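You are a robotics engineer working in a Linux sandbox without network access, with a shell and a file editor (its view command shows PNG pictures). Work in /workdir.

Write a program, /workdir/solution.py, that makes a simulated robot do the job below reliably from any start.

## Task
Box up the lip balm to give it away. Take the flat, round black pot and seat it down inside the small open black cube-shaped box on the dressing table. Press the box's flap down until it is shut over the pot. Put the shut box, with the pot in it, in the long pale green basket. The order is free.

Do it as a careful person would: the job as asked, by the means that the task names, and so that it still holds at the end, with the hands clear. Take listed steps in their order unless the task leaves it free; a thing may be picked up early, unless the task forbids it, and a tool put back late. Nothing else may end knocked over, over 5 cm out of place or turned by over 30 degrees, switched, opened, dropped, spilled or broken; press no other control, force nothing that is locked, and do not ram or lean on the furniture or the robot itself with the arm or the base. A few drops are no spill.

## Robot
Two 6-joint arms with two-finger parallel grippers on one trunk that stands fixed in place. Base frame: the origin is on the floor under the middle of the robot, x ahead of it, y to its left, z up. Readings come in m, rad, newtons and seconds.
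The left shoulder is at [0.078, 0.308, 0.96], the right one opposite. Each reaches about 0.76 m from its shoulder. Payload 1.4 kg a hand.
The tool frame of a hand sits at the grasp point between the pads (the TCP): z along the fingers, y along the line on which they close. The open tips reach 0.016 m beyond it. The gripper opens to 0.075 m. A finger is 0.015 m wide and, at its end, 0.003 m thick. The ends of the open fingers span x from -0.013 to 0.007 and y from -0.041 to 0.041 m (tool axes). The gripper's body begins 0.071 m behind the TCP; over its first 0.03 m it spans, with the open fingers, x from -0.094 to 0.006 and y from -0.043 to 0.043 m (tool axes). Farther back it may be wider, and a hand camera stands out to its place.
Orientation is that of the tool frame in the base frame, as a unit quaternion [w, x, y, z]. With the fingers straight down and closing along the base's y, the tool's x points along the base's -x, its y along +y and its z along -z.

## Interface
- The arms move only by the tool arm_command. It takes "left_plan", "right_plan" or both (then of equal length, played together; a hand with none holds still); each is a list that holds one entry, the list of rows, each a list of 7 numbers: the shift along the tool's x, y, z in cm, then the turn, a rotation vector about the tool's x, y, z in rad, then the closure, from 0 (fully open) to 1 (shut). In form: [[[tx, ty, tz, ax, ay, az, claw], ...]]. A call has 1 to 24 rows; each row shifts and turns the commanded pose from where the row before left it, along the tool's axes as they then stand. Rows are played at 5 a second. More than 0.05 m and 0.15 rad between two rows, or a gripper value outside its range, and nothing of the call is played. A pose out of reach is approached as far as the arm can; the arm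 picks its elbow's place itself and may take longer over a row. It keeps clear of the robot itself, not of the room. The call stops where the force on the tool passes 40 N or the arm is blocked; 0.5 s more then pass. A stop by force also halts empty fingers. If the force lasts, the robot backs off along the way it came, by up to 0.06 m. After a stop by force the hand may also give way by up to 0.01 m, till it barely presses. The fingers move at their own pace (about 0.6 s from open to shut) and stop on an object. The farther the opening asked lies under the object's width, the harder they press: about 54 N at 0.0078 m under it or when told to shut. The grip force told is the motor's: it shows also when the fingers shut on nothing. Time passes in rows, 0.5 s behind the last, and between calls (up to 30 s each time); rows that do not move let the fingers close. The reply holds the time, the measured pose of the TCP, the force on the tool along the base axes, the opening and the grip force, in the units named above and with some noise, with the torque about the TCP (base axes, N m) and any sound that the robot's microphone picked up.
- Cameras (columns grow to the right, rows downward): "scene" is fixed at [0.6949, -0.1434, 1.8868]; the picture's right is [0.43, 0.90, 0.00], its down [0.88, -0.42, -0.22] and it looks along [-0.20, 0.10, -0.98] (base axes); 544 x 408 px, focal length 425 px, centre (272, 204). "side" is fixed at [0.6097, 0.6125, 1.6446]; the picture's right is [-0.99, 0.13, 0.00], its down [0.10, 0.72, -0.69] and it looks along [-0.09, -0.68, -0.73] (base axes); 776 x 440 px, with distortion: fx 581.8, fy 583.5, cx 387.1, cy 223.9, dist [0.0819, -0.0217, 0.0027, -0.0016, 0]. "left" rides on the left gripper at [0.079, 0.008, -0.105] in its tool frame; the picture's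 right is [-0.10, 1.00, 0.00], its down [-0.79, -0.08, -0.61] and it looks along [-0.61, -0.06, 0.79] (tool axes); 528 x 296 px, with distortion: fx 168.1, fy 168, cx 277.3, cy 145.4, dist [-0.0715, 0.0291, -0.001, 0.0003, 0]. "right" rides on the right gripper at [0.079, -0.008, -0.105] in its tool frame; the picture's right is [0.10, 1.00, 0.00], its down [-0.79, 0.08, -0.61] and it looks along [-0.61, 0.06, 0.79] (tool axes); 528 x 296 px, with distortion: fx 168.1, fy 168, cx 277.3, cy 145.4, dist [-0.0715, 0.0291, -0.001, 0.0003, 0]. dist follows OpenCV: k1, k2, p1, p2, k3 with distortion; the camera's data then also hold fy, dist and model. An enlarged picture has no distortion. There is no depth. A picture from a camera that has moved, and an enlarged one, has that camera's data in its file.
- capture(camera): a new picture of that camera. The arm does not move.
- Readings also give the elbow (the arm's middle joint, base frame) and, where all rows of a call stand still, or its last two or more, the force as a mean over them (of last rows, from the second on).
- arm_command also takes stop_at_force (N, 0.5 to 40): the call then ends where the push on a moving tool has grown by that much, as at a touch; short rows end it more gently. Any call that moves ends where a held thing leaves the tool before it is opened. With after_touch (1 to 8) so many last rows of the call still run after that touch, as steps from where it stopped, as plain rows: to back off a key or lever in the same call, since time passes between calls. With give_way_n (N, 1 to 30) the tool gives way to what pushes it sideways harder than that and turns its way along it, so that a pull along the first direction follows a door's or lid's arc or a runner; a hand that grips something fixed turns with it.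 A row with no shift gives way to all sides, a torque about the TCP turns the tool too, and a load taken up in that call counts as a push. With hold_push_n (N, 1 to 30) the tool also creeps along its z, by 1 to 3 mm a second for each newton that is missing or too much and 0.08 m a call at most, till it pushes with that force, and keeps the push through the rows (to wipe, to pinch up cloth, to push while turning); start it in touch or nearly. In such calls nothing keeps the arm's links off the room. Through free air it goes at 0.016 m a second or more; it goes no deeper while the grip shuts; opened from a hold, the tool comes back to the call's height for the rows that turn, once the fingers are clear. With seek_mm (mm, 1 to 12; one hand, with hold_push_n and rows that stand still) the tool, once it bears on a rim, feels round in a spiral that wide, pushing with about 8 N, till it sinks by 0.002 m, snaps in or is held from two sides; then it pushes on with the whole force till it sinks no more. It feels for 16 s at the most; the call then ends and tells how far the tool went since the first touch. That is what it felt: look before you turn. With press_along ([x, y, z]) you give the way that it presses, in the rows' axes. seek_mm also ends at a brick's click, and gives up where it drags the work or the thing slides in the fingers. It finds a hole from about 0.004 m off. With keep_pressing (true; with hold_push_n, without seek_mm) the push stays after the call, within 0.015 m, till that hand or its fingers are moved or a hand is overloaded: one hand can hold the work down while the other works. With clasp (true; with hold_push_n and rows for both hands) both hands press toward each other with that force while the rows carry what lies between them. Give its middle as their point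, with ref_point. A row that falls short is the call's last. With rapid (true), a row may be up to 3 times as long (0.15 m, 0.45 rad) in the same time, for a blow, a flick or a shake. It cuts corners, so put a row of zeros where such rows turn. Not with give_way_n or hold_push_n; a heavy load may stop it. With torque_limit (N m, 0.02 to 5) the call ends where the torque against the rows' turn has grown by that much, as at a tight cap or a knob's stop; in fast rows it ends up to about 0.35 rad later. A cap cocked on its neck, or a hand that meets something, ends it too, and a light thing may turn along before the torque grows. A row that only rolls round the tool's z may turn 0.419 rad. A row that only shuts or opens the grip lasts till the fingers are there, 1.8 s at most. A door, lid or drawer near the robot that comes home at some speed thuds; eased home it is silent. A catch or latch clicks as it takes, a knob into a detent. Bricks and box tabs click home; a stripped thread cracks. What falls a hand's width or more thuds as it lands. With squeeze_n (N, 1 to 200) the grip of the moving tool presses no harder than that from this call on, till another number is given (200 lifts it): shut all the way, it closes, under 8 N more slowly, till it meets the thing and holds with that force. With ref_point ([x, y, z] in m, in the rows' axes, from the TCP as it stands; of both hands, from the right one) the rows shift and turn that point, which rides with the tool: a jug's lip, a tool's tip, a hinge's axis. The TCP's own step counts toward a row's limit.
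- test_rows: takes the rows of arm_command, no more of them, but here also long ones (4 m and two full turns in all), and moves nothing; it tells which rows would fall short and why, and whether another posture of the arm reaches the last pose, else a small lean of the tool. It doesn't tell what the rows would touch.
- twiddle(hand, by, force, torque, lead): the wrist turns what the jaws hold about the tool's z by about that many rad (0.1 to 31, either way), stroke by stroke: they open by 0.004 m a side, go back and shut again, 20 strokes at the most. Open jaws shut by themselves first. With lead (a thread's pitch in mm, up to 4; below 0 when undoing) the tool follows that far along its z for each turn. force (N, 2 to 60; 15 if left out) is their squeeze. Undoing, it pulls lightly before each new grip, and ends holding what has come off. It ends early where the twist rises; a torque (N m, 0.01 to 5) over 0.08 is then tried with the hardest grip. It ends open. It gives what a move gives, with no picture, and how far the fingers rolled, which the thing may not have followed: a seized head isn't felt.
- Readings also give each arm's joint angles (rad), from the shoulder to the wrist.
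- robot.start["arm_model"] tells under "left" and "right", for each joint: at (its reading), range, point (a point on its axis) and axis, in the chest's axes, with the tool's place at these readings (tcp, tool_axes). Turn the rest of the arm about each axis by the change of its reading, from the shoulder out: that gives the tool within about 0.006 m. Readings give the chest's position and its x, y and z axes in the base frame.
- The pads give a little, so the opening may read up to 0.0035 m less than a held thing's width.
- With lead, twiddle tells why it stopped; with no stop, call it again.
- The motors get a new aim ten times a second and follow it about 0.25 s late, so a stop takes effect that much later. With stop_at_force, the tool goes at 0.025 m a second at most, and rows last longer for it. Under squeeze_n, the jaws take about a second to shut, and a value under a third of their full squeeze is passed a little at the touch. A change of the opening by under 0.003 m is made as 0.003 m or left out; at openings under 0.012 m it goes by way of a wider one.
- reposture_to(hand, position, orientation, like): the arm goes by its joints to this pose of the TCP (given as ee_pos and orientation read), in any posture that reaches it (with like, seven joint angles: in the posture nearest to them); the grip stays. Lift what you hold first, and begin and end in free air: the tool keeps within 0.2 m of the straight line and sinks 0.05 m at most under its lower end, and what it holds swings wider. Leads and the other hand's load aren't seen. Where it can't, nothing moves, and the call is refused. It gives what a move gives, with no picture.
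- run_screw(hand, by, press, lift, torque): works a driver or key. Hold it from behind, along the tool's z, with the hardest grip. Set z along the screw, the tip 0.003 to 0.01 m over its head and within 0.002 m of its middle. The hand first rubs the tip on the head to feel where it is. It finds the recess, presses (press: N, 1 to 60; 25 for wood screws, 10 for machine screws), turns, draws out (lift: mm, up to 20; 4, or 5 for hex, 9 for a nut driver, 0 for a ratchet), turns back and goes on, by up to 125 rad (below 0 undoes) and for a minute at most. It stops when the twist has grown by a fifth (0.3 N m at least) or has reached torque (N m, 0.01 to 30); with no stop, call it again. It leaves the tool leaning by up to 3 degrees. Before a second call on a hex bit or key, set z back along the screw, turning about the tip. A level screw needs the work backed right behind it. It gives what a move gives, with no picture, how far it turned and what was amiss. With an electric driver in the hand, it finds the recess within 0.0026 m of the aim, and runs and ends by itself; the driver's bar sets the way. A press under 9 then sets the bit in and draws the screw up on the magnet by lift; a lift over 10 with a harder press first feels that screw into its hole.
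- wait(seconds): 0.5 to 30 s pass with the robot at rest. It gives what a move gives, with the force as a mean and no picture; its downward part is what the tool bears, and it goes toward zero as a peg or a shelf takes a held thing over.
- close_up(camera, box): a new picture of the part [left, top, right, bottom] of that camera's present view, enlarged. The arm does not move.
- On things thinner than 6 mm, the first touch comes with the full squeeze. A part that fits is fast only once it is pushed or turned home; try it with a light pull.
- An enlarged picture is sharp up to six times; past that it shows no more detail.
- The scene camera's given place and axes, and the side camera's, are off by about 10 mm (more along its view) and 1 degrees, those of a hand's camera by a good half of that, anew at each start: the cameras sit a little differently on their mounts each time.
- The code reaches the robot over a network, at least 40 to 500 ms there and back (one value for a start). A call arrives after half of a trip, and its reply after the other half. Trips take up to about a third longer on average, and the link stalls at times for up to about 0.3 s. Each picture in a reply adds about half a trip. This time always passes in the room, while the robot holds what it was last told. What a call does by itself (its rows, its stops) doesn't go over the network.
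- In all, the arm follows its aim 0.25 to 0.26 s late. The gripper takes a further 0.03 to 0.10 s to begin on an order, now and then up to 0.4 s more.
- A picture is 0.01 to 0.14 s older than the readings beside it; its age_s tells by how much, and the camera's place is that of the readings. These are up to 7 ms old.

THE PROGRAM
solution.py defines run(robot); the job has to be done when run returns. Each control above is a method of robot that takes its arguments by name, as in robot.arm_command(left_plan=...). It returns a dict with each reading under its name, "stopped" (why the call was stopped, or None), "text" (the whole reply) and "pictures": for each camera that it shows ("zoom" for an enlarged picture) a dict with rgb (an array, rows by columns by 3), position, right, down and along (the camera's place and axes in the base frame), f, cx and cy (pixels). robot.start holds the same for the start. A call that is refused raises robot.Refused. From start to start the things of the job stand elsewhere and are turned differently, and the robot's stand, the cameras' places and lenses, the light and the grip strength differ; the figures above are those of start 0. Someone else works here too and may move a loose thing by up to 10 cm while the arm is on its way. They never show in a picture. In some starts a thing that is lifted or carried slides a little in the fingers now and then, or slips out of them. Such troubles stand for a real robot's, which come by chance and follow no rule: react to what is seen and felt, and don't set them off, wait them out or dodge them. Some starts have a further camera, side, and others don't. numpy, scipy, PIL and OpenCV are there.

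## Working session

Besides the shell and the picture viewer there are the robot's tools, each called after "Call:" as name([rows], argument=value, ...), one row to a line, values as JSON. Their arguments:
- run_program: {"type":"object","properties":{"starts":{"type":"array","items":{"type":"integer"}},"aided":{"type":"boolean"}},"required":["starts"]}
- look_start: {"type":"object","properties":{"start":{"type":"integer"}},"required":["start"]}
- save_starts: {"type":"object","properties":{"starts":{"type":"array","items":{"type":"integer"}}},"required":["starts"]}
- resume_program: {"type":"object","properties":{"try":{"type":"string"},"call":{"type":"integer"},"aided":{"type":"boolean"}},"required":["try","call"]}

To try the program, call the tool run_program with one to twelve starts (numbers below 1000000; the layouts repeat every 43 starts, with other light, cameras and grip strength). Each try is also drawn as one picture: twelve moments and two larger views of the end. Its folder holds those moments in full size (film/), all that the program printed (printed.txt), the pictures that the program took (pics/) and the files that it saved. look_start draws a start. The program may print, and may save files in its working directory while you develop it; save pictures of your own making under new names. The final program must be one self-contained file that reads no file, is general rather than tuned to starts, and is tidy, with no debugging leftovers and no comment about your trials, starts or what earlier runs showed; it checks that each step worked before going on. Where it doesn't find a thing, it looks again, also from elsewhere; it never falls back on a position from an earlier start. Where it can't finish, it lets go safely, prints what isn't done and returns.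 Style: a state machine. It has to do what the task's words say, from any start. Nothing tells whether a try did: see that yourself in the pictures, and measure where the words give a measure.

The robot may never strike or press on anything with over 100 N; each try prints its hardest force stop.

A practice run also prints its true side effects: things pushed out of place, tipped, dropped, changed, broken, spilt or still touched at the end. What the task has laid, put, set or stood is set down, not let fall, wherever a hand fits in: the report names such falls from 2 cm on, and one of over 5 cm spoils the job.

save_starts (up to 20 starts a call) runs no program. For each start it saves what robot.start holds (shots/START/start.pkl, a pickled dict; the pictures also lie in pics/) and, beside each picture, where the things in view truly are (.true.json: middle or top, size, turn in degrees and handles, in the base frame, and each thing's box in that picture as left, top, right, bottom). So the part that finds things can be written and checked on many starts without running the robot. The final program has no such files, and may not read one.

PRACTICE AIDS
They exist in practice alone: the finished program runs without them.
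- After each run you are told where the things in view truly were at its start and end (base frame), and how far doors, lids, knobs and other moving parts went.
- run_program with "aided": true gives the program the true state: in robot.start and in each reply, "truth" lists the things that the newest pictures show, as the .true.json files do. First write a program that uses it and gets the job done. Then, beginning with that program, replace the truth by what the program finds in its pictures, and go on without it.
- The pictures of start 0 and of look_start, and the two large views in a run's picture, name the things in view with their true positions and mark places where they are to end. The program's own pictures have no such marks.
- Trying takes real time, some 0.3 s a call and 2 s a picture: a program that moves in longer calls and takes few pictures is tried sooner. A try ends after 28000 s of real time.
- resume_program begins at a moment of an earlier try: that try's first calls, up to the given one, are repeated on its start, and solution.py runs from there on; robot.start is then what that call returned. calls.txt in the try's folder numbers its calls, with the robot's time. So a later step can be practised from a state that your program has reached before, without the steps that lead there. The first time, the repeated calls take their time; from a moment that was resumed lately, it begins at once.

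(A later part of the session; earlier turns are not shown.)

```bash
cd /workdir && cat src/20_vision.py && cat src/30_arm.py
```

```text
# -------------------------------------------------------------------- vision

Fit = namedtuple("Fit", "pose angle doubt hits share")


def camera_pose(picture):
    axes = np.array([picture["right"], picture["down"], picture["along"]]).T
    return frame(Rotation.from_matrix(axes).as_matrix(), picture["position"])


class View:
    """A picture without distortion, in which the things sought are dark."""

    def __init__(self, picture, pose):
        self.rgb, self.pose, self.back = picture["rgb"], pose, inverse(pose)
        self.f, self.centre = picture["f"], np.array([picture["cx"], picture["cy"]]) - 0.5
        self.tone = cv2.GaussianBlur(self.rgb.astype("f").mean(2), (0, 0), 0.6)

    def project(self, points):
        local = points @ self.back[:3, :3].T + self.back[:3, 3]
        return self.centre + self.f * local[..., :2] / np.maximum(local[..., 2:], 0.01)

    def on_level(self, pixels, z):
        """Where the rays through these pixels meet the level z."""
        flat = (np.asarray(pixels, float) - self.centre) / self.f
        rays = flat @ self.pose[:3, :2].T + self.pose[:3, 2]
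        return self.pose[:3, 3] + rays * (z - self.pose[2, 3]) / rays[..., 2:]

    def sample(self, image, pixels, outside=np.nan):
        pixels = pixels.astype("f")
        return cv2.remap(image, pixels[..., 0], pixels[..., 1], cv2.INTER_LINEAR, borderValue=outside)

    def hull(self, points):
        """The outline of convex points: their order, its corners and outward normals."""
        pixels = self.project(points)
        order = cv2.convexHull(pixels.astype("f"), returnPoints=False)[:, 0]
        sides = pixels[np.roll(order, -1)] - pixels[order]
        return order, pixels[order], sides[:, ::-1] * [1, -1] / (np.hypot(*sides.T)[:, None] + 1e-9)

    def paint(self, parts, margin=0):
        mask = np.zeros(self.tone.shape, "u1")
        for part in parts:
            cv2.fillConvexPoly(mask, np.round(self.hull(part.points)[1] * 8).astype("i4"), 1, shift=3)
        return cv2.dilate(mask, np.ones((2 * margin + 1,) * 2, "u1"))

    def darkness(self):
        return np.clip((0.5 - self.tone / np.percentile(self.tone, 75)) / 0.2, 0, 1).astype("f")


def outline(view, shape, pose, covered):
    """Points on the shape's free outline: as weights of its corners, and their normals."""
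    eye = carry(inverse(pose), view.pose[None, :3, 3])[0]
    points = carry(pose, np.vstack([part.points for part in shape]))
    seen, first = [], 0
    for part in shape:
        sight = eye - part.points.mean(0)
        facing = 1 if part.normal is None else part.normal @ sight / np.linalg.norm(sight)
        if facing > 0.1:
            seen.append((first, facing > 0.25, *view.hull(points[first:first + len(part.points)])))
        first += len(part.points)
    weights, normals = [], []
    for first, _, order, hull, out in seen:
        lengths = np.hypot(*(np.roll(hull, -1, 0) - hull).T)
        ends = np.cumsum(lengths)
        run = np.arange(2, ends[-1], max(3, ends[-1] / 150))
        side = np.searchsorted(ends, run)
        left = ((ends[side] - run) / lengths[side])[:, None]
        own = np.eye(len(points))[first + order]
        weight = left * own[side] + (1 - left) * np.roll(own, -1, 0)[side]
        beyond = view.project(weight @ points) + 3.5 * out[side]
        free = view.sample(covered, beyond[None], 1)[0] == 0
        for other, dark, _, other_hull, other_out in seen:
            if dark and other != first:
                free &= ((beyond[:, None] - other_hull) * other_out).sum(2).max(1) > 2.5
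        weights.append(weight[free])
        normals.append(out[side][free])
    return np.vstack(weights), np.vstack(normals)


def find_edges(view, pixels, normals, reach):
    """How far along each normal the picture turns from dark to light, and whether it does."""
    steps = np.arange(-reach - 5, reach + 5.01, 0.5)
    rays = pixels[:, None] + normals[:, None] * steps[:, None]
    sideways = (normals[:, ::-1] * [1, -1])[:, None]
    profile = sum(view.sample(view.tone, rays + k * sideways) for k in (-1, 0, 1)) / 3
    i = np.arange(10, len(steps) - 10)
    rise = np.nan_to_num((profile[:, i + 2] - profile[:, i - 2]) / (profile[:, i - 5] + 25), nan=-1)
    best = i[(rise * np.exp(-0.5 * (steps[i] / reach) ** 2)).argmax(1)]
    window = np.nan_to_num(np.take_along_axis(profile, best[:, None] + np.arange(-9, 10), 1))
    dark, light = window[:, :3].mean(1), window[:, -3:].mean(1)
    lit = (window[:, 3:-3] - dark[:, None]) / np.maximum(light - dark, 1)[:, None]
    fine = 3 - (lit.sum(1) - (lit[:, 0] + lit[:, -1]) / 2) / 2
    return steps[best] + fine + 0.25, (light > 1.6 * dark + 8) & (abs(fine) < 1) & (window.min(1) > 0)


def match(view, shape, pose, covered, spread, scales=(1,)):
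    """Slide the shape over the picture to where it is dark inside and light around."""
    dark = np.where(covered, 0.5, view.darkness()).astype("f")
    dark = cv2.copyMakeBorder(dark, *[60] * 4, cv2.BORDER_CONSTANT, value=0.5)
    eye, best = view.pose[:3, 3], (-np.inf, pose)
    for scale in scales:
        trial = moved(pose, (pose[:3, 3] - eye) * (scale - 1))
        hulls = [view.hull(part.points)[1] for part in placed(trial, shape)]
        low = np.vstack(hulls).min(0).astype(int) - 10
        size = np.vstack(hulls).max(0).astype(int) + 11 - low
        if (size[::-1] > dark.shape).any():
            continue
        inside = np.zeros(size[::-1], "u1")
        for hull in hulls:
            cv2.fillConvexPoly(inside, np.round((hull - low) * 8).astype("i4"), 1, shift=3)
        around = cv2.dilate(inside, np.ones((15, 15), "u1")) - inside
        pattern = inside / inside.sum() - around / around.sum()
        scores = cv2.matchTemplate(dark, pattern.astype("f"), cv2.TM_CCORR)
        pitch = (trial[:3, 3] - eye) @ view.pose[:3, 2] / view.f
        shifts = (np.indices(scores.shape)[::-1].transpose(1, 2, 0) - 60 - low) * pitch
        scores = scores - 0.03 * (shifts ** 2).sum(2) / spread ** 2
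        peak = np.unravel_index(scores.argmax(), scores.shape)
        if scores[peak] > best[0]:
            best = scores[peak], moved(trial, view.pose[:3, :2] @ shifts[peak])
    return best


def fit(view, shape_at, pose, angle, spread, covered, reaches=(10, 5, 2.5, 2.5)):
    """Lay a shape's outline on the picture's edges. `spread` tells how freely the pose
    (shift and turn in its own axes) and the shape's one free measure may change."""
    spread, x = np.array(spread, float), np.zeros(7)
    shape = shape_at(angle)
    rest = np.vstack([part.points for part in shape])

    def pixels_at(x):
        points = rest if x[6] == 0 else np.vstack([part.points for part in shape_at(angle + x[6])])
        return view.project(carry(pose @ from_step(x), weights @ points))

    for reach in reaches:
        weights, normals = outline(view, shape_at(angle + x[6]), pose @ from_step(x), covered)
        if len(weights) < 12:
            return None
        start = pixels_at(x)
        offsets, clear = find_edges(view, start, normals, reach)
        for scale in (reach, reach / 2, reach / 4, reach / 5):
            miss, J = slopes(lambda x: ((pixels_at(x) - start) * normals).sum(1) - offsets, x)
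            trust = clear / (1 + (miss / scale) ** 2) ** 2
            certainty = J.T * trust @ J + np.diag(spread ** -2)
            x = x - np.linalg.solve(certainty, J.T @ (trust * miss) + x / spread ** 2)
    hits = int((clear & (abs(miss) < 0.9)).sum())
    return Fit(pose @ from_step(x), angle + x[6], np.linalg.inv(certainty)[:6, :6], hits, hits / len(miss))


def enlarge(robot, camera, pose, point, span):
    """A close-up about `span` high around a point, for a camera at `pose`."""
    lens = robot.start["pictures"][camera]
    size = np.array(lens["rgb"].shape[1::-1])
    local = carry(inverse(pose), np.array([point]))[0]
    local[2] = max(local[2], 0.03)
    half = size / 2 * np.clip(span * lens["f"] / local[2] / size[1], 1 / 6, 0.98)
    middle = np.clip([lens["cx"], lens["cy"]] + lens["f"] * local[:2] / local[2], half, size - half)
    box = [int(v) for v in np.r_[middle - half, middle + half]]
    return robot.close_up(camera=camera, box=box)["pictures"]["zoom"]


# ----------------------------------------------------------------------- arm

UPPER_ARM, FOREARM, FOREARM_BEND = 0.264, np.hypot(0.245, 0.06), np.arctan2(0.06, 0.245)
WRIST_TO_TCP = np.array([0.044, 0, 0.1663])
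JOINT_LOW = np.array([-2.58, -1.535, 0.035, -1.535, 0.035, -2.059])
JOINT_HIGH = np.array([3.01, 2.059, 3.054, 1.535, 3.106, 2.059])
ROW_UNITS = np.array([100, 100, 100, 1, 1, 1])
ROW_GRAIN = np.array([100, 100, 100, 1000, 1000, 1000])
# How far each joint trails its command, going down and going up.
JOINT_LAG = np.array([[-4, -14, -12, -8, -5, -5], [4, 14, 6, 8, 5, 5]]) / 1000


class Arm:
    """One arm with its gripper and camera, moved in the map's frame.

    `error` holds six joint offsets and a shift that turn the readings into the
    true pose on the map; a Kalman filter learns them from what the camera sees."""

    def __init__(self, robot, name):
        self.robot, self.name = robot, name
        self.side = 1 if name == "left" else -1
        self.base = np.array(robot.start["chest position"]) + [0.06, 0.3 * self.side, 0]
        self.read(robot.start)
        self.aim = self.forward(self.q)
        self.lead, self.lag = np.zeros(6), JOINT_LAG.copy()
        self.closure, self.squeeze = 0.0, 200
        self.home = self.q.copy()
        self.told_mount = inverse(self.aim) @ camera_pose(robot.start["pictures"][name])
        self.mount, self.calibrated = self.told_mount, False
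        self.error, self.seen_at = np.zeros(9), None
        self.doubt = np.diag([0.015, 0.02, 0.02, 0.03, 0.03, 0.03, 0.02, 0.02, 0.004]) ** 2

    def read(self, reply):
        self.reply, self.opening = reply, reply[self.name + "_grip_width"]
        self.q = np.array(reply[self.name + "_joint angles"])[[0, 1, 3, 4, 5, 6]]
        axes = Rotation.from_quat(np.roll(reply[self.name + "_orientation"], -1)).as_matrix()
        self.sharpen(frame(axes, reply[self.name + "_ee_pos"]))

    def sharpen(self, pose):
        """Refine the joint angles with a reading of the tool's pose, which is steadier."""
        weight = np.array([10, 10, 10, 1, 1, 1])
        miss, J = slopes(lambda q: to_step(inverse(pose) @ self.forward(q)) * weight, self.q)
        self.q = self.q - np.linalg.solve(J.T @ J + np.eye(6), J.T @ miss)

    def forward(self, q):
        q = np.moveaxis(q, -1, 0)
        R = turn(2, -self.side * q[0])
        p = self.base + R @ [0.02, 0, 0]
        for angle, link in ((q[1], [0, 0, UPPER_ARM]), (q[2] - np.pi / 2, [0.245, 0, 0.06]),
                            (q[3] - np.pi / 2, [0, 0, -0.074])):
            R = R @ turn(1, angle)
            p = p + R @ link
        R = R @ turn(0, self.side * (q[4] - np.pi / 2)) @ turn(2, self.side * q[5]) @ tool_axes(0, 0)
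        return frame(R, p + R @ WRIST_TO_TCP)

    def backward(self, T):
        """Joint angles for poses, and the room (m) left to the arm's limits; below 0 is out of reach."""
        R = T[..., :3, :3]
        wrist = T[..., :3, 3] - R @ WRIST_TO_TCP - self.base
        swing = np.arctan2(wrist[..., 1], wrist[..., 0])
        M = turn(2, -swing) @ R @ tool_axes(0, 0)
        tilt = np.arctan2(M[..., 0, 2], M[..., 2, 2])
        out = np.hypot(wrist[..., 0], wrist[..., 1]) - 0.02 + 0.074 * np.sin(tilt)
        up = wrist[..., 2] + 0.074 * np.cos(tilt)
        span = np.hypot(out, up)
        bend = np.arccos(np.clip((span ** 2 - UPPER_ARM ** 2 - FOREARM ** 2) / (2 * UPPER_ARM * FOREARM), -1, 1))
        shoulder = np.arctan2(out, up) - np.arctan2(FOREARM * np.sin(bend), UPPER_ARM + FOREARM * np.cos(bend))
        elbow = bend + FOREARM_BEND
        q = np.stack([-self.side * swing, shoulder, elbow, tilt + np.pi - shoulder - elbow,
                      np.pi / 2 - self.side * np.arcsin(np.clip(M[..., 1, 2], -1, 1)),
                      self.side * np.arctan2(M[..., 1, 0], M[..., 1, 1])], -1)
        slack = np.minimum(q - JOINT_LOW, JOINT_HIGH - q).min(-1)
        return q, np.minimum(UPPER_ARM + FOREARM - 0.003 - span, 0.2 * (slack - 0.05))

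    def pose_at(self, q, error=None):
        error = self.error if error is None else error
        return moved(self.forward(q + error[:6]), error[6:])

    def joints_for(self, T):
        q, room = self.backward(moved(T, -self.error[6:]))
        return q - self.error[:6], room

    @property
    def pose(self):
        return self.pose_at(self.q)

    def command(self, aims, **options):
        """Send tool poses, as the arm itself reckons them, row by row."""
        for first in range(0, len(aims), 24):
            rows = []
            for aim in aims[first:first + 24]:
                row = np.round(to_step(inverse(self.aim) @ aim) * ROW_UNITS * ROW_GRAIN) / ROW_GRAIN
                rows.append([*row.tolist(), self.closure])
                self.aim = self.aim @ from_step(row / ROW_UNITS)
            self.read(self.robot.arm_command(**{self.name + "_plan": [rows]}, **options))
            if self.reply["stopped"]:
                self.aim, self.lead = self.forward(self.q), np.zeros(6)
                raise Trouble(f"the {self.name} arm was stopped: {self.reply['stopped']}")

    def run_joints(self, goals, pace=0.03):
        """Go through joint angles, leading each moving joint by what it trails."""
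        rows, last = [], self.q
        for goal in goals:
            change = goal - last
            self.lead = np.where(abs(change) < 3e-4, self.lead, np.where(change > 0, self.lag[1], self.lag[0]))
            travel = np.linalg.norm(self.forward(goal)[:3, 3] - self.forward(last)[:3, 3])
            count = int(max(abs(change).sum() / 0.16, travel / pace)) + 1
            rows += [last + change * (i + 1) / count + self.lead for i in range(count)]
            last = goal
        aims, previous = [], self.aim
        for aim in self.forward(np.array(rows)):
            step = to_step(inverse(previous) @ aim)
            too_long = np.linalg.norm(step[:3]) > 0.048 or np.linalg.norm(step[3:]) > 0.145
            aims += list(straight(previous, aim, 0.03)) if too_long else [aim]
            previous = aim
        self.command(aims + [previous] * 2)
        self.lead = rows[-1] - self.q
        return change

    def follow(self, poses, pace=0.03):
        goals, room = self.joints_for(poses)
        if room.min() < -0.003:
            raise Trouble(f"a pose is out of the {self.name} arm's reach")
        self.run_joints(goals, pace)

    def line(self, goal, step=0.01):
        self.follow(straight(self.pose, goal, step))

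    def nudge(self, change):
        """A small move of single joints; what they trail by is kept for the next."""
        before = self.q
        self.run_joints([self.q + change])
        print('    nudge',change[[1,3,4]]*1000,'got',(self.q-before)*1000,'lead',self.lead*1000)
        for joint in np.flatnonzero(change):
            way = int(change[joint] > 0)
            usual = JOINT_LAG[way, joint]
            self.lag[way, joint] = usual * np.clip(self.lead[joint] / usual, 0.4, 1.8)

    def steer(self, target, point):
        """The changes of wrist and of shoulder that bring a point of the tool onto a target."""
        now, J = slopes(lambda q: carry(self.pose_at(q), point[None])[0], self.q)
        shoulder, lift, swing = np.linalg.solve(J[:, [1, 3, 4]], target - now)
        return np.array([0, 0, 0, lift, swing, 0]), np.array([0, shoulder, 0, 0, 0, 0])

    def line_up(self, target, point, within=0.002):
        """Set the wrist so that the shoulder alone will take the point to the target."""
        for _ in range(7):
            wrist = self.steer(target, point)[0]
            if abs(wrist).max() < within:
                return True
            self.nudge(wrist * (abs(wrist) > within / 2))
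        return False

    def trim(self, target, point, within=0.003):
        for _ in range(4):
            self.line_up(target, point, within)
            shoulder = self.steer(target, point)[1]
            if abs(shoulder).max() < within:
                break
            self.nudge(shoulder)

    def grip(self, opening, squeeze=200):
        self.closure = float(np.clip(1 - opening / FULL_OPENING, 0, 1))
        self.command([self.aim] * 8, squeeze_n=squeeze)

    def view(self, point, span):
        """A close-up of a point (in the tool's frame), seen in the tool's frame."""
        return View(enlarge(self.robot, self.name, self.mount, point, span), self.mount)

    def calibrate(self):
        """Find how the camera really sits, from the open fingers against a light ground."""
        view = self.view([-0.008, 0, -0.003], 0.1)
        nothing = np.zeros(view.tone.shape, "u1")
        shape = finger_shape(self.opening)
        roots = view.paint([Part(np.vstack(finger_sections(self.opening, side)[3:])) for side in (-1, 1)], 3)

        def from_camera(_):
            return placed(inverse(self.mount), shape)

        fits = []
        for scale in (0.88, 0.94, 1, 1.06, 1.12):
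            _, pose = match(view, shape, np.eye(4), nothing, 0.02, (scale,))
            fits.append(fit(view, from_camera, pose @ self.mount, 0, [0.02] * 3 + [0.007] * 3 + [1e-6], roots))
        found = max(filter(None, fits), key=lambda f: f.hits, default=None)
        if found and found.share > 0.55:
            self.mount = self.mount @ inverse(found.pose) @ self.mount
            self.calibrated = True
        return found

    def learn(self, found, pose, spread):
        """Square a thing's pose in the tool's frame with its pose on the map, known to
        `spread`. Returns its bettered pose and whether it stood where it was thought to."""
        if self.seen_at is not None:
            change = abs(self.q - self.seen_at)
            self.doubt += np.diag(np.r_[0.002 + 0.03 * change, [0.0005 + 0.008 * change[:3].sum()] * 3]) ** 2
        self.seen_at = self.q
        miss, J = slopes(lambda e: to_step(inverse(pose) @ self.pose_at(self.q, e) @ found.pose), self.error)
        own = J @ self.doubt @ J.T + found.doubt + np.diag([0.0002] * 3 + [0.008] * 3) ** 2
        mapped = np.diag(spread) ** 2
        in_place = miss @ np.linalg.solve(own + mapped, miss) < 40
        if not in_place:
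            mapped = np.diag([0.1, 0.1, 0, 0, 0, 3]) ** 2
        gain = np.linalg.inv(own + mapped)
        self.error = self.error - self.doubt @ J.T @ gain @ miss
        self.doubt = self.doubt - self.doubt @ J.T @ gain @ J @ self.doubt
        return pose @ from_step(mapped @ gain @ miss), in_place
```

```bash
cd /workdir && cat src/x_dev.py src/x_util.py src/x_exp4.py src/x_exp2.py; cat lay.py | head -20; cat m.py; cat build.sh
```

```text
import pickle
np.set_printoptions(precision=1,suppress=True,linewidth=200)
LOG=[]
U=np.array([1000,1000,1000,57.3,57.3,57.3])
def draw(view,shape,pose,covered):
    im=(255*(view.rgb/255)**.6).astype('u1').copy()
    try:
        w,n=outline(view,shape,pose,covered); P=view.project(carry(pose,w@np.vstack([p.points for p in shape]))); o,c=find_edges(view,P,n,2.5)
        for p,oo,cc in zip(P,o,c): cv2.circle(im,(int(p[0]+.5),int(p[1]+.5)),1,(0,255,0) if cc and abs(oo)<.9 else (255,0,0) if cc else (0,100,255),-1)
    except Exception as e: pass
    return im
IMS=[]
def note(im,text):
    im=im.copy(); cv2.putText(im,f'{len(IMS)} {text}',(4,14),0,.5,(255,255,0),1); IMS.append(cv2.resize(im,(int(im.shape[1]*296/im.shape[0]),296))[:,:528])
def mont(ims,fn,n=4):
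    w=528;h=296; M=np.zeros((h*((len(ims)+n-1)//n),w*n,3),'u1')
    for i,im in enumerate(ims): M[h*(i//n):h*(i//n)+im.shape[0],w*(i%n):w*(i%n)+im.shape[1]]=im
    cv2.imwrite(fn,M[...,::-1])
def dump():
    for k in range(0,len(IMS),16): mont(IMS[k:k+16],f'm{k//16}.jpg')
    pickle.dump(LOG,open('log.pkl','wb'))
def truth(r): return {t['name']:t for t in r['truth']}
def tip_pose(point,heading,pitch):
    R=tool_axes(heading,pitch); return frame(R,np.array(point)-R@FINGERTIP)
def look(a,sh,M,ang,tag,span=.09,hold=(),sp=.01,free=.05,mid=.02):
    q0=a.pose; O=inverse(a.pose)@M; v=a.view(carry(O,np.array([[0,0,mid]]))[0],span); creep=(a.pose-q0)[:3,3]*1000
    cov=v.paint(gripper_shape(a.opening)+list(hold),3); O=inverse(a.pose)@M
    sc,P=match(v,sh(ang),O,cov,sp,(.9,.95,1,1.05,1.1) if sp>.011 else (1,))
    box=sh is box_shape
    F=fit(v,sh,P,ang,[.02]*3+[.05,.05,.1 if box else 1e-4,free],cov)
    if F is None: print(tag,'no fit'); note(draw(v,sh(ang),P,cov),tag); return M,ang
    pre=to_step(inverse(M)@a.pose@F.pose)
    M2,ok=a.learn(F,M,[.001,.001,0,0,0,.01 if box else 10])
    print(tag,F.hits,'%.2f fl %.0f'%(F.share,np.degrees(F.angle)),pre*U,np.sqrt(np.diag(F.doubt))[:3]*1000,ok,'creep',creep)
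    note(draw(v,sh(F.angle),F.pose,cov),tag); return M2,F.angle
def inhand(a,O,tag,sh=pot_shape,ang=0):
    v=a.view(carry(O,np.array([[0,0,.014]]))[0],.07); cov=v.paint(gripper_shape(a.opening+.001),2)
    F=fit(v,sh,O,ang,[.004]*3+[.06,.06,1e-4,1e-4],cov)
    print(tag,F.hits,'%.2f'%F.share,to_step(inverse(O)@F.pose)*U,np.sqrt(np.diag(F.doubt))*U,'in tool',F.pose[:3,3]*1000); note(draw(v,sh(ang),F.pose,cov),tag); return F.pose
def outside(robot,X,tag):
    for cam in('side','scene'):
        if cam in robot.start['pictures']:
            r=robot.close_up(camera=cam,box=_box(robot,cam,X)); note((255*(r['pictures']['zoom']['rgb']/255)**.6).astype('u1'),tag); break
    T=truth(r); print('  truth',tag,[(k[-8:],T[k]['centre'],T[k].get('yaw'),T[k].get('tilt'),T[k].get('now')) for k in('lip balm pot','lip balm box','lip balm box flap') if k in T]); return T
def _box(robot,cam,X):
    p=robot.start['pictures'][cam]; u=View(p,camera_pose(p)).project(np.array(X)); s=np.array(p['rgb'].shape[1::-1]); h=s/12; u=np.clip(u,h,s-h); return [int(x) for x in np.r_[u-h,u+h]]
def extra(a):
    ex=[l for l in a.reply['text'].split('\n') if not l.startswith(('t:','left_','right_','chest')) and 'joints allow' not in l]
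    if ex: print('   !',ex)
def boxnow(robot):
    T=truth(robot.capture(camera='scene')); b=T['lip balm box']; return upright(*b['centre'][:2],TABLE,np.radians(b['yaw']+90))
def run(robot):
    import sys; sys.stdout=open("out.txt","w",buffering=1)
    try: job(robot)
    finally: dump()
def job(robot):
    rng=np.random.default_rng(1); print(robot.start['left_orientation'],robot.start['left_ee_pos'])
    print(robot.test_rows(left_plan=[[[0,0,0,0,0,0,0]]])['text']); print(robot.test_rows(left_plan=[[[-100,0,0,0,0,0,0]]])['text'])
    a=Arm(robot,'left'); hd=-.45; E=np.eye(6); pt=np.array([.018,0,.031])
    P=tip_pose([.555,.04,.85],hd,np.radians(38)); print('room',a.joints_for(P)[1]); a.run_joints([a.joints_for(raised(P,.03))[0]]); a.line(P)
    tgt=carry(a.pose,pt[None])[0]; c=a.backward(a.aim)[0]-a.lead*[1,0,1,1,1,1]
    def send(L): a.command(list(a.forward(np.array(L))))
    def miss(): w,s=a.steer(tgt,pt); return np.r_[w[3]*.22,w[4]*.17,s[1]*.55]*1000
    for name,up,dn in(('slow',[.05]*3,[.02,.015,.01,.005,0,0,0]),('big',[.04,.07,.07],[.04,.03,.02,.01,0,0,0])):
        rows=[]
        for k in range(9):
            send([c-E[1]*u for u in up]+[c-E[1]*u for u in dn]); m1=miss(); lead=(c-a.q)*1000
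            send([c+E[1]*u for u in(.005,.01,.014,.014,.014)]); m2=miss()
            print(name,m1,m2-m1,lead); 
            if k>=1: c=c+np.array([0,0,0,m1[0]/220,m1[1]/170,0])*.6
    print(robot.test_rows(left_plan=[[[0,0,100,0,0,0,0]]])['text'], (a.aim@[0,0,1,1])*1000)
def job(robot):
    a=Arm(robot,'left'); T=truth(robot.start); pitch=np.radians(PITCH)
    pot=upright(*T['lip balm pot']['centre'][:2],TABLE+.002,0)
    hd=np.arctan2(*(pot[:2,3]-a.base[:2])[::-1]); d=np.array([np.cos(hd),np.sin(hd),0])
    a.run_joints([a.joints_for(tip_pose(pot[:3,3]-.09*d+[0,0,.13],hd,np.radians(30)))[0]])
    F=a.calibrate(); print('cal',F.hits,F.share,to_step(inverse(a.told_mount)@a.mount)*U)
    pot,_=look(a,pot_shape,pot,0,'pot far',.14,sp=.03)
    G=lambda:tip_pose(pot[:3,3]-.0015*d+[0,0,POT_HEIGHT-DEPTH],hd,pitch)
    a.grip(.056); a.line(raised(G(),.06),.02); a.line(raised(G(),.03)); pot,_=look(a,pot_shape,pot,0,'pot hover')
    a.line(raised(G(),.003),.006); a.trim(carry(G(),FINGERTIP[None])[0],FINGERTIP); pot,_=look(a,pot_shape,pot,0,'pot at',.07)
    print('grasp err',to_step(inverse(pot)@a.pose@inverse(G())@pot)*U)
    a.grip(0,20); extra(a); O=inverse(a.pose)@pot
    a.line(raised(a.pose,.075)); extra(a); O=inhand(a,O,'lifted'); print('w',a.opening)
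    box=boxnow(robot); 
    def I(h):
        hd=np.arctan2(*(box[:2,3]-a.base[:2])[::-1]); R=tool_axes(hd,pitch); return frame(R,box[:3,3]+[0,0,BOX_HEIGHT+h]-R@O[:3,3])
    a.line(I(.055),.025); b2=boxnow(robot)
    if np.abs(b2-box).max()>.005: box=b2; print('moved'); a.line(I(.055),.025)
    H=lambda:placed(O,pot_shape())
    box,fl=look(a,box_shape,box,FLAP_OPEN,'box far',.12,H(),.02,mid=.035)
    hd=np.arctan2(*(box[:2,3]-a.base[:2])[::-1]); print('hinge rel',np.degrees(wrap(yaw_of(box)-hd)))
    rim=lambda h:box[:3,3]+[0,0,BOX_HEIGHT+h]
    off=lambda:((inverse(box)@a.pose@O)[:3,3]-[0,0,BOX_HEIGHT])*1000
    a.line(I(.010),.008); 
    for k in range(3):
        box,fl=look(a,box_shape,box,fl,'box 10',.09,H(),mid=.03); print('off',off(),'wrist',a.steer(rim(0),O[:3,3])[0][3:5]*1000)
        if abs(a.steer(rim(0),O[:3,3])[0]).max()<.0025: break
        a.line_up(rim(0),O[:3,3])
    print('est',(a.pose@O)[:3,3]*1000-box[:3,3]*1000); outside(robot,rim(0),'hover')
    a.nudge(a.steer(rim(-.004),O[:3,3])[1]); box,fl=look(a,box_shape,box,fl,'in 4',.09,H(),mid=.03); print('off',off())
    a.trim(rim(-.009),O[:3,3]); box,fl=look(a,box_shape,box,fl,'in 9',.09,H(),mid=.03); print('off',off())
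    print('est',(a.pose@O)[:3,3]*1000-box[:3,3]*1000); outside(robot,rim(0),'in')
    for dx,dy in((5,0),(-5,0),(0,5),(0,-5)):
        t=rim(-.009)+box[:3,:3]@[dx/1000,dy/1000,0]; a.line_up(t,O[:3,3],.005); box,fl=look(a,box_shape,box,fl,'drag',.09,H(),mid=.03); print('DRAG',dx,dy,'off',off())
    low=(a.pose@O)[2,3]-carry(a.pose,FINGERTIP[None])[0,2]+.002
    a.trim(rim(low),O[:3,3]); box,fl=look(a,box_shape,box,fl,'low',.09,H(),mid=.03); print('off',off(),low)
    outside(robot,rim(0),'in')
    a.grip(a.opening+.007); extra(a); outside(robot,rim(0),'released')
    a.line(raised(a.pose,.06)); a.grip(0.002); box,fl=look(a,box_shape,box,fl,'box after',.1,mid=.035)
    hd=np.arctan2(*(box[:2,3]-a.base[:2])[::-1])
    def arc(ang,rho=.036,out=0.):
        al,o=flap_axes(np.radians(ang)); return tip_pose(carry(box,(HINGE+al*rho+o*out)[None])[0],hd,pitch)
    while a.joints_for(raised(arc(135),.035))[1]<.003: pitch+=.05
    print('pitch',np.degrees(pitch))
    a.line(raised(arc(135),.035)); a.line(arc(135)); box,fl=look(a,box_shape,box,fl,'behind',.1,mid=.035)
    for A in([125,115,105,95,85],[75,65,55,45],[35,25,15]):
        a.follow(np.array([arc(x) for x in A])); extra(a); outside(robot,rim(0),f'arc {A[-1]}'); print(a.reply['left_contact_force'])
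    for z in(.004,0,-.004,-.010,-.02):
        a.run_joints([a.joints_for(arc(0,out=z))[0]]); extra(a); print(z,(carry(inverse(box)@a.pose,FINGERTIP[None])[0])*1000,a.reply['left_mean force']); outside(robot,rim(0),f'press {z}')
    a.line(raised(a.pose,.05)); outside(robot,rim(0),'off'); box,fl=look(a,box_shape,box,0,'shut',.1,free=.2)
PITCH=40;DEPTH=.007
import pickle, json, numpy as np, glob, sys
L={}
for s in range(43):
    t=json.load(open(f'shots/{s}/pics/000_scene.true.json'))['things']
    T={x['name']:x for x in t}
    p=T['lip balm pot'];b=T['lip balm box'];g=T['give away basket']
    gc=np.array(g.get('top',g.get('centre')))[:2]
    L[s]=dict(pot=np.array(p['centre']),box=np.array(b['centre']),yaw=b['yaw'],bask=gc,byaw=g['yaw'],flap=T['lip balm box flap'])
if __name__=='__main__':
  for s,l in L.items():
    Lb=np.array([.06,.3]);Rb=np.array([.06,-.3])
    u=np.array([np.cos(np.radians(l['byaw'])),np.sin(np.radians(l['byaw']))])
    rs=[np.linalg.norm(l['bask']+u*t-Rb) for t in np.linspace(-.08,.08,17)]
    k=np.argmin(rs); pt=l['bask']+u*np.linspace(-.08,.08,17)[k]
    az=np.degrees(np.arctan2(*(pt-Rb)[::-1]))
    azb=np.degrees(np.arctan2(*(l['box'][:2]-Rb)[::-1]))
    print(s,'pot',l['pot'][:2],'rL %.2f rR %.2f'%(np.linalg.norm(l['pot'][:2]-Lb),np.linalg.norm(l['pot'][:2]-Rb)),'| box',l['box'][:2],'rL %.2f rR %.2f'%(np.linalg.norm(l['box'][:2]-Lb),np.linalg.norm(l['box'][:2]-Rb)),'hinge rel %4.0f'%((l['yaw']+90-azb+180)%360-180),'| bask',l['bask'],'r %.2f rel %4.0f'%(min(rs),(l['byaw']-az+90)%180-90), 'edge dist %.2f'%(l['box'][0]-l['pot'][0]+.12))
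import sys
from PIL import Image, ImageDraw
# m.py out ncols files...
out=sys.argv[1]; n=int(sys.argv[2]); fs=sys.argv[3:]
ims=[]
import os
g=float(os.environ.get('G',1)); sc=float(os.environ.get('S',1))
for f in fs:
    im=Image.open(f).convert('RGB')
    if g!=1: im=im.point(lambda v:int(255*(v/255)**g))
    if sc!=1: im=im.resize((int(im.width*sc),int(im.height*sc)),Image.LANCZOS)
    ImageDraw.Draw(im).text((3,3),'/'.join(f.split('/')[-3::2]),fill=(255,255,0)); ims.append(im)
w=max(i.width for i in ims);h=max(i.height for i in ims)
M=Image.new('RGB',(w*n,h*((len(ims)+n-1)//n)))
for i,im in enumerate(ims): M.paste(im,(w*(i%n),h*(i//n)))
M.save(out)
#!/bin/bash
cd /workdir/src; cat "$@" > ../solution.py
```

```bash
cd /workdir && python3 lay.py && G=.8 S=.9 python3 m.py /tmp/a.png 3 shots/{0,1,2,18,21,23,33,42,7}/pics/000_scene.png; cat shots/0/pics/000_scene.true.json | python3 -c "
import json,sys
for t in json.load(sys.stdin)['things']: print(t)"
```

```text
0 pot [0.63 0.15] rL 0.59 rR 0.73 | box [ 0.71 -0.12] rL 0.77 rR 0.67 hinge rel    3 | bask [ 0.629 -0.395] r 0.56 rel   83 edge dist 0.20
1 pot [0.68 0.15] rL 0.64 rR 0.77 | box [ 0.698 -0.189] rL 0.80 rR 0.65 hinge rel   65 | bask [ 0.671 -0.408] r 0.54 rel   19 edge dist 0.14
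2 pot [0.58 0.2 ] rL 0.53 rR 0.72 | box [ 0.671 -0.015] rL 0.69 rR 0.67 hinge rel  154 | bask [ 0.59  -0.161] r 0.48 rel  -36 edge dist 0.21
3 pot [0.63 0.2 ] rL 0.58 rR 0.76 | box [0.589 0.   ] rL 0.61 rR 0.61 hinge rel   28 | bask [ 0.636 -0.353] r 0.58 rel  -90 edge dist 0.08
4 pot [0.63 0.25] rL 0.57 rR 0.79 | box [0.557 0.004] rL 0.58 rR 0.58 hinge rel  -55 | bask [ 0.714 -0.15 ] r 0.64 rel  -68 edge dist 0.05
5 pot [0.63 0.2 ] rL 0.58 rR 0.76 | box [ 0.69  -0.082] rL 0.74 rR 0.67 hinge rel   65 | bask [ 0.642 -0.265] r 0.50 rel   10 edge dist 0.18
6 pot [0.68 0.25] rL 0.62 rR 0.83 | box [0.591 0.067] rL 0.58 rR 0.65 hinge rel  150 | bask [ 0.773 -0.202] r 0.64 rel  -17 edge dist 0.03
7 pot [0.63 0.25] rL 0.57 rR 0.79 | box [ 0.577 -0.031] rL 0.61 rR 0.58 hinge rel -138 | bask [ 0.676 -0.291] r 0.54 rel   20 edge dist 0.07
8 pot [0.63 0.25] rL 0.57 rR 0.79 | box [ 0.648 -0.042] rL 0.68 rR 0.64 hinge rel   97 | bask [ 0.589 -0.322] r 0.53 rel   90 edge dist 0.14
9 pot [0.63 0.2 ] rL 0.58 rR 0.76 | box [ 0.666 -0.059] rL 0.70 rR 0.65 hinge rel  -30 | bask [ 0.665 -0.327] r 0.54 rel  -34 edge dist 0.16
10 pot [0.58 0.2 ] rL 0.53 rR 0.72 | box [ 0.605 -0.037] rL 0.64 rR 0.61 hinge rel  150 | bask [ 0.658 -0.215] r 0.54 rel  -38 edge dist 0.15
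11 pot [0.63 0.2 ] rL 0.58 rR 0.76 | box [0.541 0.032] rL 0.55 rR 0.58 hinge rel   77 | bask [ 0.732 -0.147] r 0.61 rel    1 edge dist 0.03
12 pot [0.58 0.2 ] rL 0.53 rR 0.72 | box [ 0.524 -0.109] rL 0.62 rR 0.50 hinge rel  -72 | bask [ 0.648 -0.121] r 0.58 rel   64 edge dist 0.06
13 pot [0.63 0.2 ] rL 0.58 rR 0.76 | box [0.554 0.003] rL 0.58 rR 0.58 hinge rel    7 | bask [ 0.573 -0.212] r 0.52 rel   90 edge dist 0.04
14 pot [0.63 0.25] rL 0.57 rR 0.79 | box [0.625 0.05 ] rL 0.62 rR 0.66 hinge rel   13 | bask [ 0.684 -0.161] r 0.56 rel   -6 edge dist 0.11
15 pot [0.58 0.2 ] rL 0.53 rR 0.72 | box [ 0.627 -0.034] rL 0.66 rR 0.63 hinge rel  140 | bask [ 0.555 -0.277] r 0.44 rel  -46 edge dist 0.17
16 pot [0.63 0.2 ] rL 0.58 rR 0.76 | box [ 0.564 -0.079] rL 0.63 rR 0.55 hinge rel  126 | bask [ 0.716 -0.226] r 0.63 rel   69 edge dist 0.05
17 pot [0.58 0.2 ] rL 0.53 rR 0.72 | box [ 0.493 -0.085] rL 0.58 rR 0.48 hinge rel  -10 | bask [ 0.676 -0.145] r 0.57 rel   33 edge dist 0.03
18 pot [0.68 0.2 ] rL 0.63 rR 0.80 | box [ 0.763 -0.089] rL 0.80 rR 0.73 hinge rel    1 | bask [ 0.738 -0.276] r 0.61 rel   30 edge dist 0.20
19 pot [0.58 0.2 ] rL 0.53 rR 0.72 | box [0.675 0.012] rL 0.68 rR 0.69 hinge rel   90 | bask [ 0.597 -0.207] r 0.47 rel   18 edge dist 0.22
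20 pot [0.58 0.25] rL 0.52 rR 0.76 | box [0.666 0.024] rL 0.67 rR 0.69 hinge rel  -91 | bask [ 0.673 -0.106] r 0.57 rel  -22 edge dist 0.21
21 pot [0.68 0.2 ] rL 0.63 rR 0.80 | box [ 0.637 -0.116] rL 0.71 rR 0.61 hinge rel -180 | bask [ 0.798 -0.186] r 0.74 rel   90 edge dist 0.08
22 pot [0.68 0.15] rL 0.64 rR 0.77 | box [ 0.642 -0.063] rL 0.69 rR 0.63 hinge rel -175 | bask [ 0.649 -0.355] r 0.59 rel   90 edge dist 0.08
23 pot [0.68 0.2 ] rL 0.63 rR 0.80 | box [ 0.646 -0.113] rL 0.72 rR 0.62 hinge rel  132 | bask [ 0.82 -0.22] r 0.72 rel  -56 edge dist 0.09
24 pot [0.68 0.15] rL 0.64 rR 0.77 | box [ 0.66  -0.064] rL 0.70 rR 0.64 hinge rel  -86 | bask [ 0.758 -0.336] r 0.64 rel   49 edge dist 0.10
25 pot [0.68 0.15] rL 0.64 rR 0.77 | box [ 0.623 -0.072] rL 0.67 rR 0.61 hinge rel   -8 | bask [ 0.739 -0.401] r 0.62 rel  -38 edge dist 0.06
26 pot [0.58 0.25] rL 0.52 rR 0.76 | box [0.548 0.002] rL 0.57 rR 0.57 hinge rel -105 | bask [ 0.677 -0.222] r 0.59 rel  -70 edge dist 0.09
27 pot [0.68 0.2 ] rL 0.63 rR 0.80 | box [ 0.705 -0.043] rL 0.73 rR 0.69 hinge rel -179 | bask [ 0.659 -0.271] r 0.52 rel   -4 edge dist 0.14
28 pot [0.58 0.25] rL 0.52 rR 0.76 | box [ 0.69  -0.042] rL 0.72 rR 0.68 hinge rel   44 | bask [ 0.59  -0.206] r 0.46 rel  -13 edge dist 0.23
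29 pot [0.58 0.2 ] rL 0.53 rR 0.72 | box [ 0.643 -0.083] rL 0.70 rR 0.62 hinge rel   51 | bask [ 0.62  -0.303] r 0.50 rel  -48 edge dist 0.18
30 pot [0.58 0.2 ] rL 0.53 rR 0.72 | box [ 0.578 -0.008] rL 0.60 rR 0.59 hinge rel  156 | bask [ 0.584 -0.176] r 0.54 rel  -90 edge dist 0.12
31 pot [0.63 0.2 ] rL 0.58 rR 0.76 | box [0.6   0.003] rL 0.62 rR 0.62 hinge rel   99 | bask [ 0.736 -0.198] r 0.63 rel  -53 edge dist 0.09
32 pot [0.58 0.2 ] rL 0.53 rR 0.72 | box [ 0.55 -0.12] rL 0.65 rR 0.52 hinge rel  163 | bask [ 0.681 -0.258] r 0.54 rel   12 edge dist 0.09
33 pot [0.63 0.2 ] rL 0.58 rR 0.76 | box [0.69  0.005] rL 0.70 rR 0.70 hinge rel -126 | bask [ 0.748 -0.278] r 0.62 rel  -27 edge dist 0.18
34 pot [0.58 0.15] rL 0.54 rR 0.69 | box [ 0.663 -0.158] rL 0.76 rR 0.62 hinge rel -150 | bask [ 0.583 -0.34 ] r 0.49 rel  -69 edge dist 0.20
35 pot [0.58 0.25] rL 0.52 rR 0.76 | box [0.572 0.075] rL 0.56 rR 0.63 hinge rel  -69 | bask [ 0.597 -0.119] r 0.49 rel    6 edge dist 0.11
36 pot [0.58 0.25] rL 0.52 rR 0.76 | box [ 0.542 -0.01 ] rL 0.57 rR 0.56 hinge rel  143 | bask [ 0.702 -0.191] r 0.57 rel  -14 edge dist 0.08
37 pot [0.63 0.15] rL 0.59 rR 0.73 | box [ 0.528 -0.143] rL 0.64 rR 0.49 hinge rel  -73 | bask [ 0.719 -0.315] r 0.59 rel   24 edge dist 0.02
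38 pot [0.63 0.15] rL 0.59 rR 0.73 | box [ 0.549 -0.182] rL 0.69 rR 0.50 hinge rel -166 | bask [ 0.755 -0.34 ] r 0.64 rel   53 edge dist 0.04
39 pot [0.58 0.15] rL 0.54 rR 0.69 | box [ 0.678 -0.05 ] rL 0.71 rR 0.67 hinge rel  132 | bask [ 0.695 -0.324] r 0.58 rel  -49 edge dist 0.22
40 pot [0.63 0.15] rL 0.59 rR 0.73 | box [ 0.582 -0.12 ] rL 0.67 rR 0.55 hinge rel  110 | bask [ 0.731 -0.191] r 0.67 rel   83 edge dist 0.07
41 pot [0.63 0.25] rL 0.57 rR 0.79 | box [0.609 0.004] rL 0.62 rR 0.63 hinge rel -171 | bask [ 0.643 -0.275] r 0.55 rel  -70 edge dist 0.10
42 pot [0.63 0.25] rL 0.57 rR 0.79 | box [ 0.708 -0.015] rL 0.72 rR 0.71 hinge rel  -25 | bask [ 0.648 -0.302] r 0.57 rel  -78 edge dist 0.20
{'name': 'lip balm pot', 'centre': [0.63, 0.15, 0.764], 'size': [0.037, 0.037, 0.023], 'yaw': -90.0, 'tilt': 0, 'foot_top_z': [0.752, 0.775]}
{'name': 'lip balm box', 'centre': [0.71, -0.12, 0.77], 'size': [0.043, 0.043, 0.04], 'yaw': -72.0, 'tilt': 0, 'foot_top_z': [0.75, 0.79], 'box': [271, 296, 295, 321]}
{'name': 'lip balm box flap', 'centre': [0.735, -0.112, 0.813], 'handles': [[0.741, -0.11, 0.834]], 'moves': 'turns', 'axis': [-0.3, 0.95, 0.0], 'pivot': [0.73, -0.114, 0.792], 'now': 105.0, 'shut_open': [0.0, 170.0], 'box': [283, 309, 299, 325]}
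{'name': 'give away basket', 'top': [0.629, -0.395, 0.752], 'size': [0.233, 0.061], 'yaw': 66.0}
{'name': 'slim liquid lipstick wand cap', 'centre': [0.26, 0.744, 0.652], 'size': [0.014, 0.014, 0.1], 'yaw': -9.0, 'tilt': 8, 'foot_top_z': [0.601, 0.703]}
{'name': 'slim liquid lipstick wand cap', 'centre': [0.242, 0.746, 0.651], 'size': [0.014, 0.014, 0.1], 'yaw': 17.0, 'tilt': 15, 'foot_top_z': [0.601, 0.702]}
```

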